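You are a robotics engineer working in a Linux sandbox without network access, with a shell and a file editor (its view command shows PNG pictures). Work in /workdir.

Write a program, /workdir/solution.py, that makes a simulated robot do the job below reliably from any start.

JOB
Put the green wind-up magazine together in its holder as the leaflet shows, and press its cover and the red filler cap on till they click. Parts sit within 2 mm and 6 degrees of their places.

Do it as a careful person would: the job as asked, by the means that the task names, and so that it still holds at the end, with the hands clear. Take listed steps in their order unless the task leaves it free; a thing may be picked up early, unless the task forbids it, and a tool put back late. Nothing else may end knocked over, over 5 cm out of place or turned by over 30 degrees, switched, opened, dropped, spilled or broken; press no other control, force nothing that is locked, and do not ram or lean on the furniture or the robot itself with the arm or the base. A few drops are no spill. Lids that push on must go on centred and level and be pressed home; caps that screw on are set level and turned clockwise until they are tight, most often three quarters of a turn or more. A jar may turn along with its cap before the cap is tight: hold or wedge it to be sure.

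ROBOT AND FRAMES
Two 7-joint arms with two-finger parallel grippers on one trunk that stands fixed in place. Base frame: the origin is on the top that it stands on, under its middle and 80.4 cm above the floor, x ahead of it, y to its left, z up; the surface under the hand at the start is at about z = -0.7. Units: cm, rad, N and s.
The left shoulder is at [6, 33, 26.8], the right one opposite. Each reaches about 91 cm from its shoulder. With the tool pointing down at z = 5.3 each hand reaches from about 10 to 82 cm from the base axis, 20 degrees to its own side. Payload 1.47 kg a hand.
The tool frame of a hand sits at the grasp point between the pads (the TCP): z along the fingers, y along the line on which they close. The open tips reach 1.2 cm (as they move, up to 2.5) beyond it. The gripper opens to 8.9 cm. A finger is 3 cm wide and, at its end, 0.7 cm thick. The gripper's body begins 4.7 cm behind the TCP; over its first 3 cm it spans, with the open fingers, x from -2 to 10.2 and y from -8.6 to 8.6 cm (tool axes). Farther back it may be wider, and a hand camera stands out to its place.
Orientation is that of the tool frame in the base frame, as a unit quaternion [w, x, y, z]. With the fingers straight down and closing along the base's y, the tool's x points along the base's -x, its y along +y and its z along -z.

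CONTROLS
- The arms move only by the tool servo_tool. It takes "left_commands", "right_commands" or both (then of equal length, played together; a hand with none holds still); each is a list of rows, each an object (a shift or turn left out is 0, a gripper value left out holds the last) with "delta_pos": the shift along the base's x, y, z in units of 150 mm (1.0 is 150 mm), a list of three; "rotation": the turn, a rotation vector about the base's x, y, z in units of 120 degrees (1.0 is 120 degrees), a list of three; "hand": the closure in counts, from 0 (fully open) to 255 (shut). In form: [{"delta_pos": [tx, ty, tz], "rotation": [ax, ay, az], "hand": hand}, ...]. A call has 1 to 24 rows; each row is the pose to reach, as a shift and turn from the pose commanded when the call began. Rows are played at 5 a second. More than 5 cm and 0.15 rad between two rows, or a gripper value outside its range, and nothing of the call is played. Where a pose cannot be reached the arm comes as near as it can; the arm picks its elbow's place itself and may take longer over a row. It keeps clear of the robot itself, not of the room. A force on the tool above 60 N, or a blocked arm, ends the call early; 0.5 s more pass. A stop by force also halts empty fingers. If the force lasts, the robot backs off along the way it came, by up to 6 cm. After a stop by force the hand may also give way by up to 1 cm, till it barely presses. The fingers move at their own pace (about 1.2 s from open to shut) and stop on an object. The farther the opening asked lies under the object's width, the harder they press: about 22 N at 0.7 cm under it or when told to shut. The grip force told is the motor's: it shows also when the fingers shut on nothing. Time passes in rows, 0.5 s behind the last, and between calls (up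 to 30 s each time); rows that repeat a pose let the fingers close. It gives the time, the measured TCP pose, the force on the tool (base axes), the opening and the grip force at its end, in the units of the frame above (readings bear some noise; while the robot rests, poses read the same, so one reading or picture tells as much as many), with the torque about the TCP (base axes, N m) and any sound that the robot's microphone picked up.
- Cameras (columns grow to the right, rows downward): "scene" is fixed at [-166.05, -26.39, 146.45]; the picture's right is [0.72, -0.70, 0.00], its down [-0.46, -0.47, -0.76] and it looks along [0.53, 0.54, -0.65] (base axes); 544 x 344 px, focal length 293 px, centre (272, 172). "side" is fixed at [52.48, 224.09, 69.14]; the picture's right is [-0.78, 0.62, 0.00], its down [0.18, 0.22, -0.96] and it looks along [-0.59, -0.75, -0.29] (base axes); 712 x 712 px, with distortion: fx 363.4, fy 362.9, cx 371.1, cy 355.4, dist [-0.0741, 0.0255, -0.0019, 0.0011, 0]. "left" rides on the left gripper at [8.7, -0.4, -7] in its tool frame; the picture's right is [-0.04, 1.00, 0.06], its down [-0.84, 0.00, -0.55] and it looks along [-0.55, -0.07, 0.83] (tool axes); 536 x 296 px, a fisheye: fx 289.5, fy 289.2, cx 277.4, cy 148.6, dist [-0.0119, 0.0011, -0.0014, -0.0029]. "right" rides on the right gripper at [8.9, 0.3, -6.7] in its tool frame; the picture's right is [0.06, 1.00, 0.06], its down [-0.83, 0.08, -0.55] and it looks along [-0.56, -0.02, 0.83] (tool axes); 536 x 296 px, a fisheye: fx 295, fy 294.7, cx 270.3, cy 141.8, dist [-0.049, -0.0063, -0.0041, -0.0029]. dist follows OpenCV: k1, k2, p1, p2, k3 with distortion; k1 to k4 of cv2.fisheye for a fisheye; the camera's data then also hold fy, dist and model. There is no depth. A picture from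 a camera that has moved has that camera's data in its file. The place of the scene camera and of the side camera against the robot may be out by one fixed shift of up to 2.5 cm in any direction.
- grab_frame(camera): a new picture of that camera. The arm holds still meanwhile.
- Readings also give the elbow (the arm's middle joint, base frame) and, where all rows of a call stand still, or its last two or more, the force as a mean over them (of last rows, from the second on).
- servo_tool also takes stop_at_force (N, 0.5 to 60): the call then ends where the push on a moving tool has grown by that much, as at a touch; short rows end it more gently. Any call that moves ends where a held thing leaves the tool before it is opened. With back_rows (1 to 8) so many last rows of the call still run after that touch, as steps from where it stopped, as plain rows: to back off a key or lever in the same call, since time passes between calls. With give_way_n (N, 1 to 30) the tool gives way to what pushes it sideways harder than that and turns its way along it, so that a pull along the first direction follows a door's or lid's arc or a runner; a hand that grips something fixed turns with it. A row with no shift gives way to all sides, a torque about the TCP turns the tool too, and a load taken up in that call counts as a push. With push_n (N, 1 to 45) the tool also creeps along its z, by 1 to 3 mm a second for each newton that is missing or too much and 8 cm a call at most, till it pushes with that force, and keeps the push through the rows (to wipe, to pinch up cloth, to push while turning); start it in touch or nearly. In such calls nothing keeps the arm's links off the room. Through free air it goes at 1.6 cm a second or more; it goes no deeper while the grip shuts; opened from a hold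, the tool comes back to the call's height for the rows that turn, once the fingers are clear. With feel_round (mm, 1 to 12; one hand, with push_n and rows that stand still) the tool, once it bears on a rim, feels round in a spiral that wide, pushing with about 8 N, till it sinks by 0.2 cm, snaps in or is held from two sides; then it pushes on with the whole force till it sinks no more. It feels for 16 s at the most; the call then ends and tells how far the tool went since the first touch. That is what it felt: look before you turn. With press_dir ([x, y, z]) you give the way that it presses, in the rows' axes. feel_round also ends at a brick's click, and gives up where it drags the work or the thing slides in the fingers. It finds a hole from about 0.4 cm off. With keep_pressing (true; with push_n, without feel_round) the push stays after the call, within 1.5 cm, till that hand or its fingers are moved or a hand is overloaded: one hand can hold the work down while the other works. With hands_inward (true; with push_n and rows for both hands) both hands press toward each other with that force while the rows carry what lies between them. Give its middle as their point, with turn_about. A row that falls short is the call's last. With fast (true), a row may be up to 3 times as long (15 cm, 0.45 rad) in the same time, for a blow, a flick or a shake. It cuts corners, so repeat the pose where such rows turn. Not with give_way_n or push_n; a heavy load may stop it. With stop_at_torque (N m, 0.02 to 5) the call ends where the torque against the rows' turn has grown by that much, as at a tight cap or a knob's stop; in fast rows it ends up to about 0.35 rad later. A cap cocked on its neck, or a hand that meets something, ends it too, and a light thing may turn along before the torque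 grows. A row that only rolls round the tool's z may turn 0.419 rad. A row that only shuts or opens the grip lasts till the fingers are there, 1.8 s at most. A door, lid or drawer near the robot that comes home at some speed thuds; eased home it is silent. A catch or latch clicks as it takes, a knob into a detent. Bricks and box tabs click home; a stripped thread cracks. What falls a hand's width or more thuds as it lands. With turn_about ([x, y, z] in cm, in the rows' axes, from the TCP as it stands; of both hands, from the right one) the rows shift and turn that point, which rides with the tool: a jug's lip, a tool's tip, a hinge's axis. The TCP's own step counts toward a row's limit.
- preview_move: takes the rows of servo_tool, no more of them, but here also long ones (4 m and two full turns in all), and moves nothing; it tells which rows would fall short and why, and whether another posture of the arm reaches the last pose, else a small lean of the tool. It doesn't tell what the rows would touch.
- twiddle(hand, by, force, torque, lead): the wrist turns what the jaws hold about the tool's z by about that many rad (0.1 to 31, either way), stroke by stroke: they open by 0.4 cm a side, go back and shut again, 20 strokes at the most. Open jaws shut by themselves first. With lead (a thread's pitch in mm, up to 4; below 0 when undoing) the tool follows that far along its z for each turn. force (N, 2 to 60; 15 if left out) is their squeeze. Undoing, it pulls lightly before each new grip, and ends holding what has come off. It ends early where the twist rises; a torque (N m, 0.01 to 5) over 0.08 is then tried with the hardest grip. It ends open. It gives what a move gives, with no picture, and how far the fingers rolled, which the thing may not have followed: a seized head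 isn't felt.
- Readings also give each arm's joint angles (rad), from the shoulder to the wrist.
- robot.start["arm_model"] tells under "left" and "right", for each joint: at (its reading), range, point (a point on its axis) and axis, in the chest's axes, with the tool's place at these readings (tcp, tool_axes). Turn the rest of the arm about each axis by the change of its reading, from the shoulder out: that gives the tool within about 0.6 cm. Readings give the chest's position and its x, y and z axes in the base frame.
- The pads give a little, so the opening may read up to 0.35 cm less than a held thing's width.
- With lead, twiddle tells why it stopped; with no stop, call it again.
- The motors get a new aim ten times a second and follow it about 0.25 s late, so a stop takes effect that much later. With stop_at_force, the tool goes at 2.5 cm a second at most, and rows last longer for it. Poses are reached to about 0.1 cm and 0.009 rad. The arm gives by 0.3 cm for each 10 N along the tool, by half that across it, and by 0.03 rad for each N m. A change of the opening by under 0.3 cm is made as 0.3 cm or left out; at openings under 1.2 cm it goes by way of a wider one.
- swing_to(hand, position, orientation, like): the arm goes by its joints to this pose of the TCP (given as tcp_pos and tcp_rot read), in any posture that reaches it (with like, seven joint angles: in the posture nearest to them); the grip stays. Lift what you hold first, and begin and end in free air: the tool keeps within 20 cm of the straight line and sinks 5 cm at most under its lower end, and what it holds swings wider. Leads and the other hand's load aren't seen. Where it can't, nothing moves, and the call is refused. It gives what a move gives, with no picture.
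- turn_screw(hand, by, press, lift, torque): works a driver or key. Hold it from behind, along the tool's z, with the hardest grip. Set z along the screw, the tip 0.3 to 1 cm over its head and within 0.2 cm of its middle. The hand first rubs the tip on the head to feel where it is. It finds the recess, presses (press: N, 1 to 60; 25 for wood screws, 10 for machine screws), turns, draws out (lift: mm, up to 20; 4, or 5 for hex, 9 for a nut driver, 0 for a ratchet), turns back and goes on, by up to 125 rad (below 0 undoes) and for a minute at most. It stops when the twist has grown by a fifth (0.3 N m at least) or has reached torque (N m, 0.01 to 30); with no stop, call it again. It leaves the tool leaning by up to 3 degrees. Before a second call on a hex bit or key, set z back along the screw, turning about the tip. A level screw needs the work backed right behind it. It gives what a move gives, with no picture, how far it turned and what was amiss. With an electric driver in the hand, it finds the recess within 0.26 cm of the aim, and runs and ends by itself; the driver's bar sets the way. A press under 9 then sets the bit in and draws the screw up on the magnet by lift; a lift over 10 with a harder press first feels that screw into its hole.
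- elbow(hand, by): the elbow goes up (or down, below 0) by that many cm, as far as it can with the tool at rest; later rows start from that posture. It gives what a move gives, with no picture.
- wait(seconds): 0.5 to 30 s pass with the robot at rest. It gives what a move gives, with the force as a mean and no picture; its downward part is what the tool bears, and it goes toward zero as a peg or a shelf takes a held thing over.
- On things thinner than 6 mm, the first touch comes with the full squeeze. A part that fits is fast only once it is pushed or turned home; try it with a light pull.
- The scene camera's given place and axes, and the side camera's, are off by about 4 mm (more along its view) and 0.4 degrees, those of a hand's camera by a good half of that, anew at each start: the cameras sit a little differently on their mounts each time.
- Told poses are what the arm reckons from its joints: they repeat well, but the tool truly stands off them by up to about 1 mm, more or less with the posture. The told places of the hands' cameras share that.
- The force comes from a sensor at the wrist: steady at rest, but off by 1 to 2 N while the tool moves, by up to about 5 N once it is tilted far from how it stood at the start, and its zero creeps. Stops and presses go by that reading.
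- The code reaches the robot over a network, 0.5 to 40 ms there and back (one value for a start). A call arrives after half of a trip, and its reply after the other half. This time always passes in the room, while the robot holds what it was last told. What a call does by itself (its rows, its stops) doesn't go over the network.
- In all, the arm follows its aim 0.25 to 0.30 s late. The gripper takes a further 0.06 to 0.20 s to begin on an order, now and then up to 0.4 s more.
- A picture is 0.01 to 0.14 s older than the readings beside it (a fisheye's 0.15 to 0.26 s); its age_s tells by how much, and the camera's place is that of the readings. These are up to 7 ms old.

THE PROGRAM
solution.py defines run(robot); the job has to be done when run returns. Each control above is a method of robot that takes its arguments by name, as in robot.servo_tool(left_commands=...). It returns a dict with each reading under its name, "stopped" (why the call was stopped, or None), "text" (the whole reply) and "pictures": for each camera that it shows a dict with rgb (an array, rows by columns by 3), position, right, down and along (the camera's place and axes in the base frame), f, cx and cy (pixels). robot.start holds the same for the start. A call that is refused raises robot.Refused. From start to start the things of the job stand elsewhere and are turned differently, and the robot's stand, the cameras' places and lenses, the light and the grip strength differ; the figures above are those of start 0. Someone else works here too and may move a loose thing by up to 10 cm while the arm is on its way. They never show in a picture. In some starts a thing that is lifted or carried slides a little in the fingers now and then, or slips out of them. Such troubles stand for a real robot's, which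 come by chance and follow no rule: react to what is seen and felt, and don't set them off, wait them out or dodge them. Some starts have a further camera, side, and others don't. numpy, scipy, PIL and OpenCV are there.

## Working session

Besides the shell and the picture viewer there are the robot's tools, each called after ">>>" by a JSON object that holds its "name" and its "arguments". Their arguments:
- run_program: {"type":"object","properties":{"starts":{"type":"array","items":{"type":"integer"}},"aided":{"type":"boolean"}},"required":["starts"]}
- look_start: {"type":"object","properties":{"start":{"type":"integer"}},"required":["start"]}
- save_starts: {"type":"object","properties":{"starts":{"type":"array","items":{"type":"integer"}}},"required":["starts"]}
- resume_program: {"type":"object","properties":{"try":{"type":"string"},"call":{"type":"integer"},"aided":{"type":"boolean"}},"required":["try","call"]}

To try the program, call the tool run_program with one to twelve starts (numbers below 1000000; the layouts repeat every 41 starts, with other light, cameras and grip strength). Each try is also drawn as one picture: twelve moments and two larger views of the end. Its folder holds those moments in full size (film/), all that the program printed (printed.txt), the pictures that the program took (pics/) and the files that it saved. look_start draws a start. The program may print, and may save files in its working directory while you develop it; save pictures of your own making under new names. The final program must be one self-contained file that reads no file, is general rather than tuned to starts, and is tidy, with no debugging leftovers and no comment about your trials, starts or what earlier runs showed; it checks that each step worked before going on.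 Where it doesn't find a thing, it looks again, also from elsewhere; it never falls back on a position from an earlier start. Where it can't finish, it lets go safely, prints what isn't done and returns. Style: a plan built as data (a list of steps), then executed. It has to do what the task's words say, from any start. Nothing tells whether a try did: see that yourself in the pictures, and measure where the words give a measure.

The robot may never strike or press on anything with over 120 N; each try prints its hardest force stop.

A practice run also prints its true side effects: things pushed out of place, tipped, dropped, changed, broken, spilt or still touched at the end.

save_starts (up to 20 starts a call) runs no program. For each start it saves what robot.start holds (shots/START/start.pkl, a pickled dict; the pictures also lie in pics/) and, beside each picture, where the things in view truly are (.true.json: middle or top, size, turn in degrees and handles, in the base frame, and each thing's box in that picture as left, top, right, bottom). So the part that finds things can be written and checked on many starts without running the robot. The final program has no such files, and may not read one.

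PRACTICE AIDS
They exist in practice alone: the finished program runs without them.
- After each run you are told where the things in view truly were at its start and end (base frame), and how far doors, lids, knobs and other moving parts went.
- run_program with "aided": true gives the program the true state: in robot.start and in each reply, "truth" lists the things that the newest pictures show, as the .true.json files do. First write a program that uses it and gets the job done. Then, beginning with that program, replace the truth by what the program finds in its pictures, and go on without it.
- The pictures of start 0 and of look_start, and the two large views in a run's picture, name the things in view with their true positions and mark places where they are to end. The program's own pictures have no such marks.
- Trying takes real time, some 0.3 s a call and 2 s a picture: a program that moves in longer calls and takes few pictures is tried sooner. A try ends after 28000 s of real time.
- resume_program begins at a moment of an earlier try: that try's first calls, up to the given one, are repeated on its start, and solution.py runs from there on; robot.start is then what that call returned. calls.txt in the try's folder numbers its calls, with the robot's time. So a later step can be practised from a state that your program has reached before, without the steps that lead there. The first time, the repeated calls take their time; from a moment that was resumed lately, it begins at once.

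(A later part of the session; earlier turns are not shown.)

View /workdir/dev/c.png

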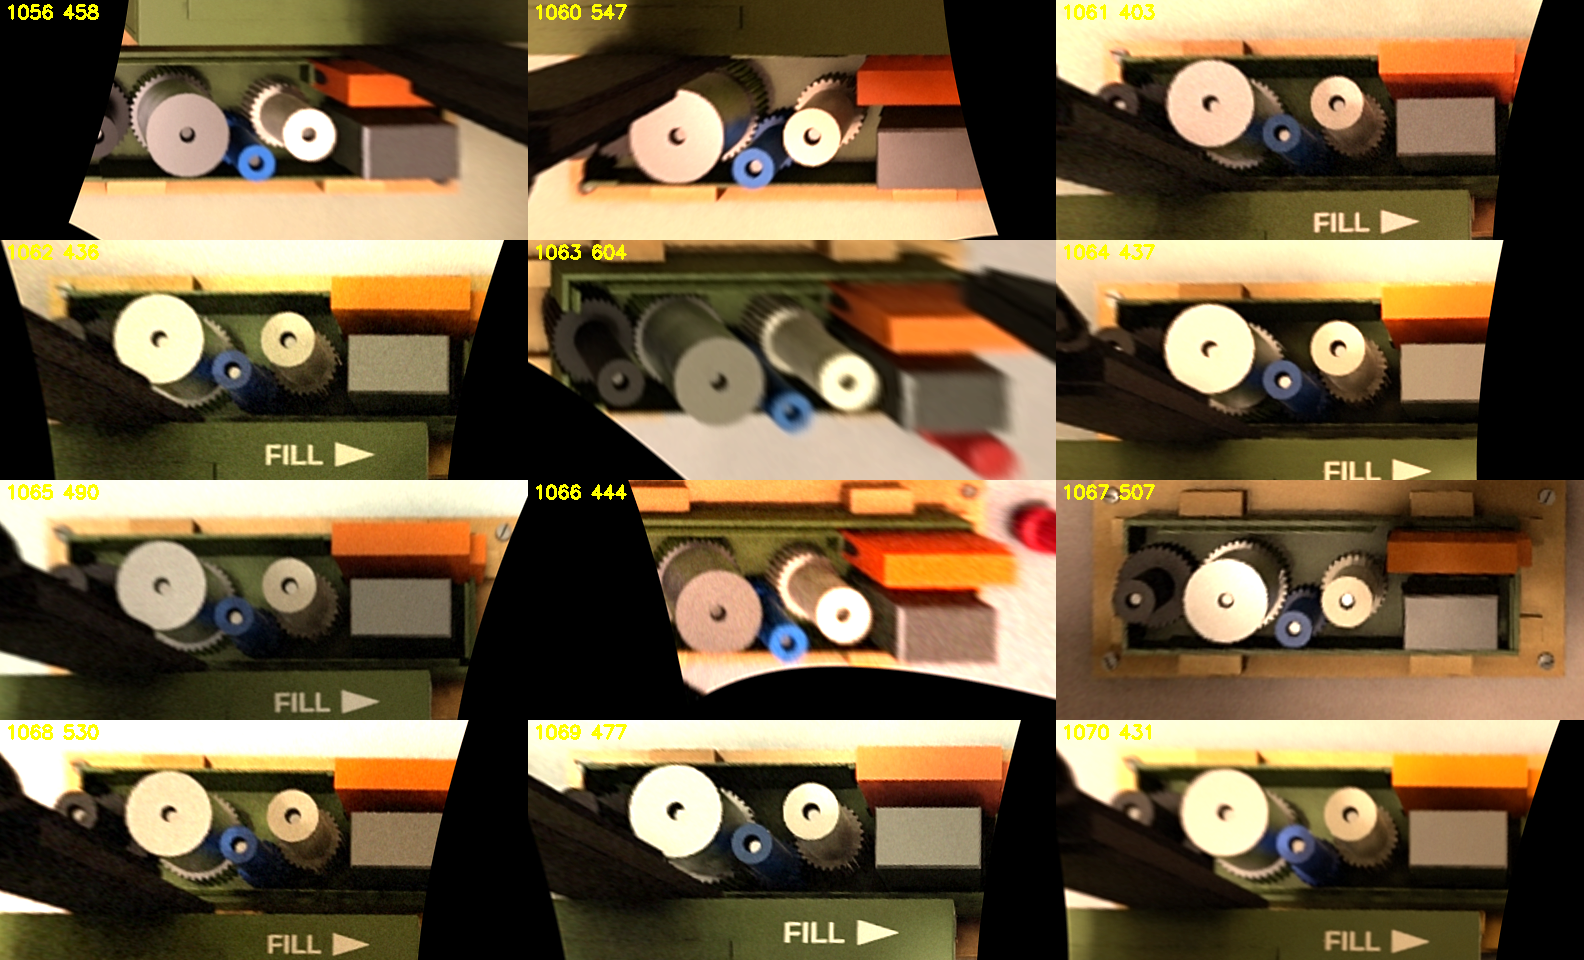

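```bash
cd /workdir && cmp solution.py runs/054_start1070/solution.py && echo "same as tested" ; grep -nE "open\(|pickle|truth|TRUTH|log\(['\"f]|debug|TODO|start [0-9]|layout|trial" solution.py | cut -c1-140 | head -20; grep -n "^import\|^from\|print(" solution.py | cut -c1-140; python -m pyflakes solution.py 2>&1 | head
```

```text
same as tested
477:    trials = [part.moved_to(part.pose.shifted(shift * along)) for shift in (0, -0.2, 0.2, -0.4, 0.4)]
478:    for trial in trials:
479:        measure(views, trial, around, (3, 2, 1.5))
480:    part.state[:] = max(trials, key=lambda trial: support(views, trial, around)).state
957:                trial = part.moved_to(part.pose)
958:                measure([view], trial, others, (3, 2, 1.5))
959:                supports.append(support([view], trial, others))
1043:    trials = [last.moved_to(Pose(last.world(np.array([0, aside, 0.3])), last.pose.axes).turned(angle))
1045:    for trial in trials:
1046:        fit(views, [trial], trial.free(1, X, Y) + trial.free(0.2, YAW), (20, 14, 10, 7), tinted=True)
1047:    trials.append(last.moved_to(last.pose))
1048:    for trial in trials:
1049:        trial.merit = fit(views, [trial], trial.free(0.3, X, Y, Z) + trial.free(0.1, YAW, ROLL, NOD), (6, 4, 3, 2, 1.5))
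1050:    return max(trials, key=lambda trial: trial.merit)
1055:    def merit(trial):
1058:            measure([view], trial, around)
1059:            total += support([view], trial, around)
6:from dataclasses import dataclass
7:from itertools import chain, islice, product
9:import cv2
10:import numpy as np
11:from scipy import ndimage
12:from scipy.spatial.transform import Rotation
2029:                    print(f"Setting it down: {trouble}.")
2069:            print(f"Trying to {step.what}: {trouble}.")
2079:    print("Not done: " + "; ".join(step.what for step in left) + "." if left else "The magazine is assembled.")
python3.13: No module named pyflakes
```

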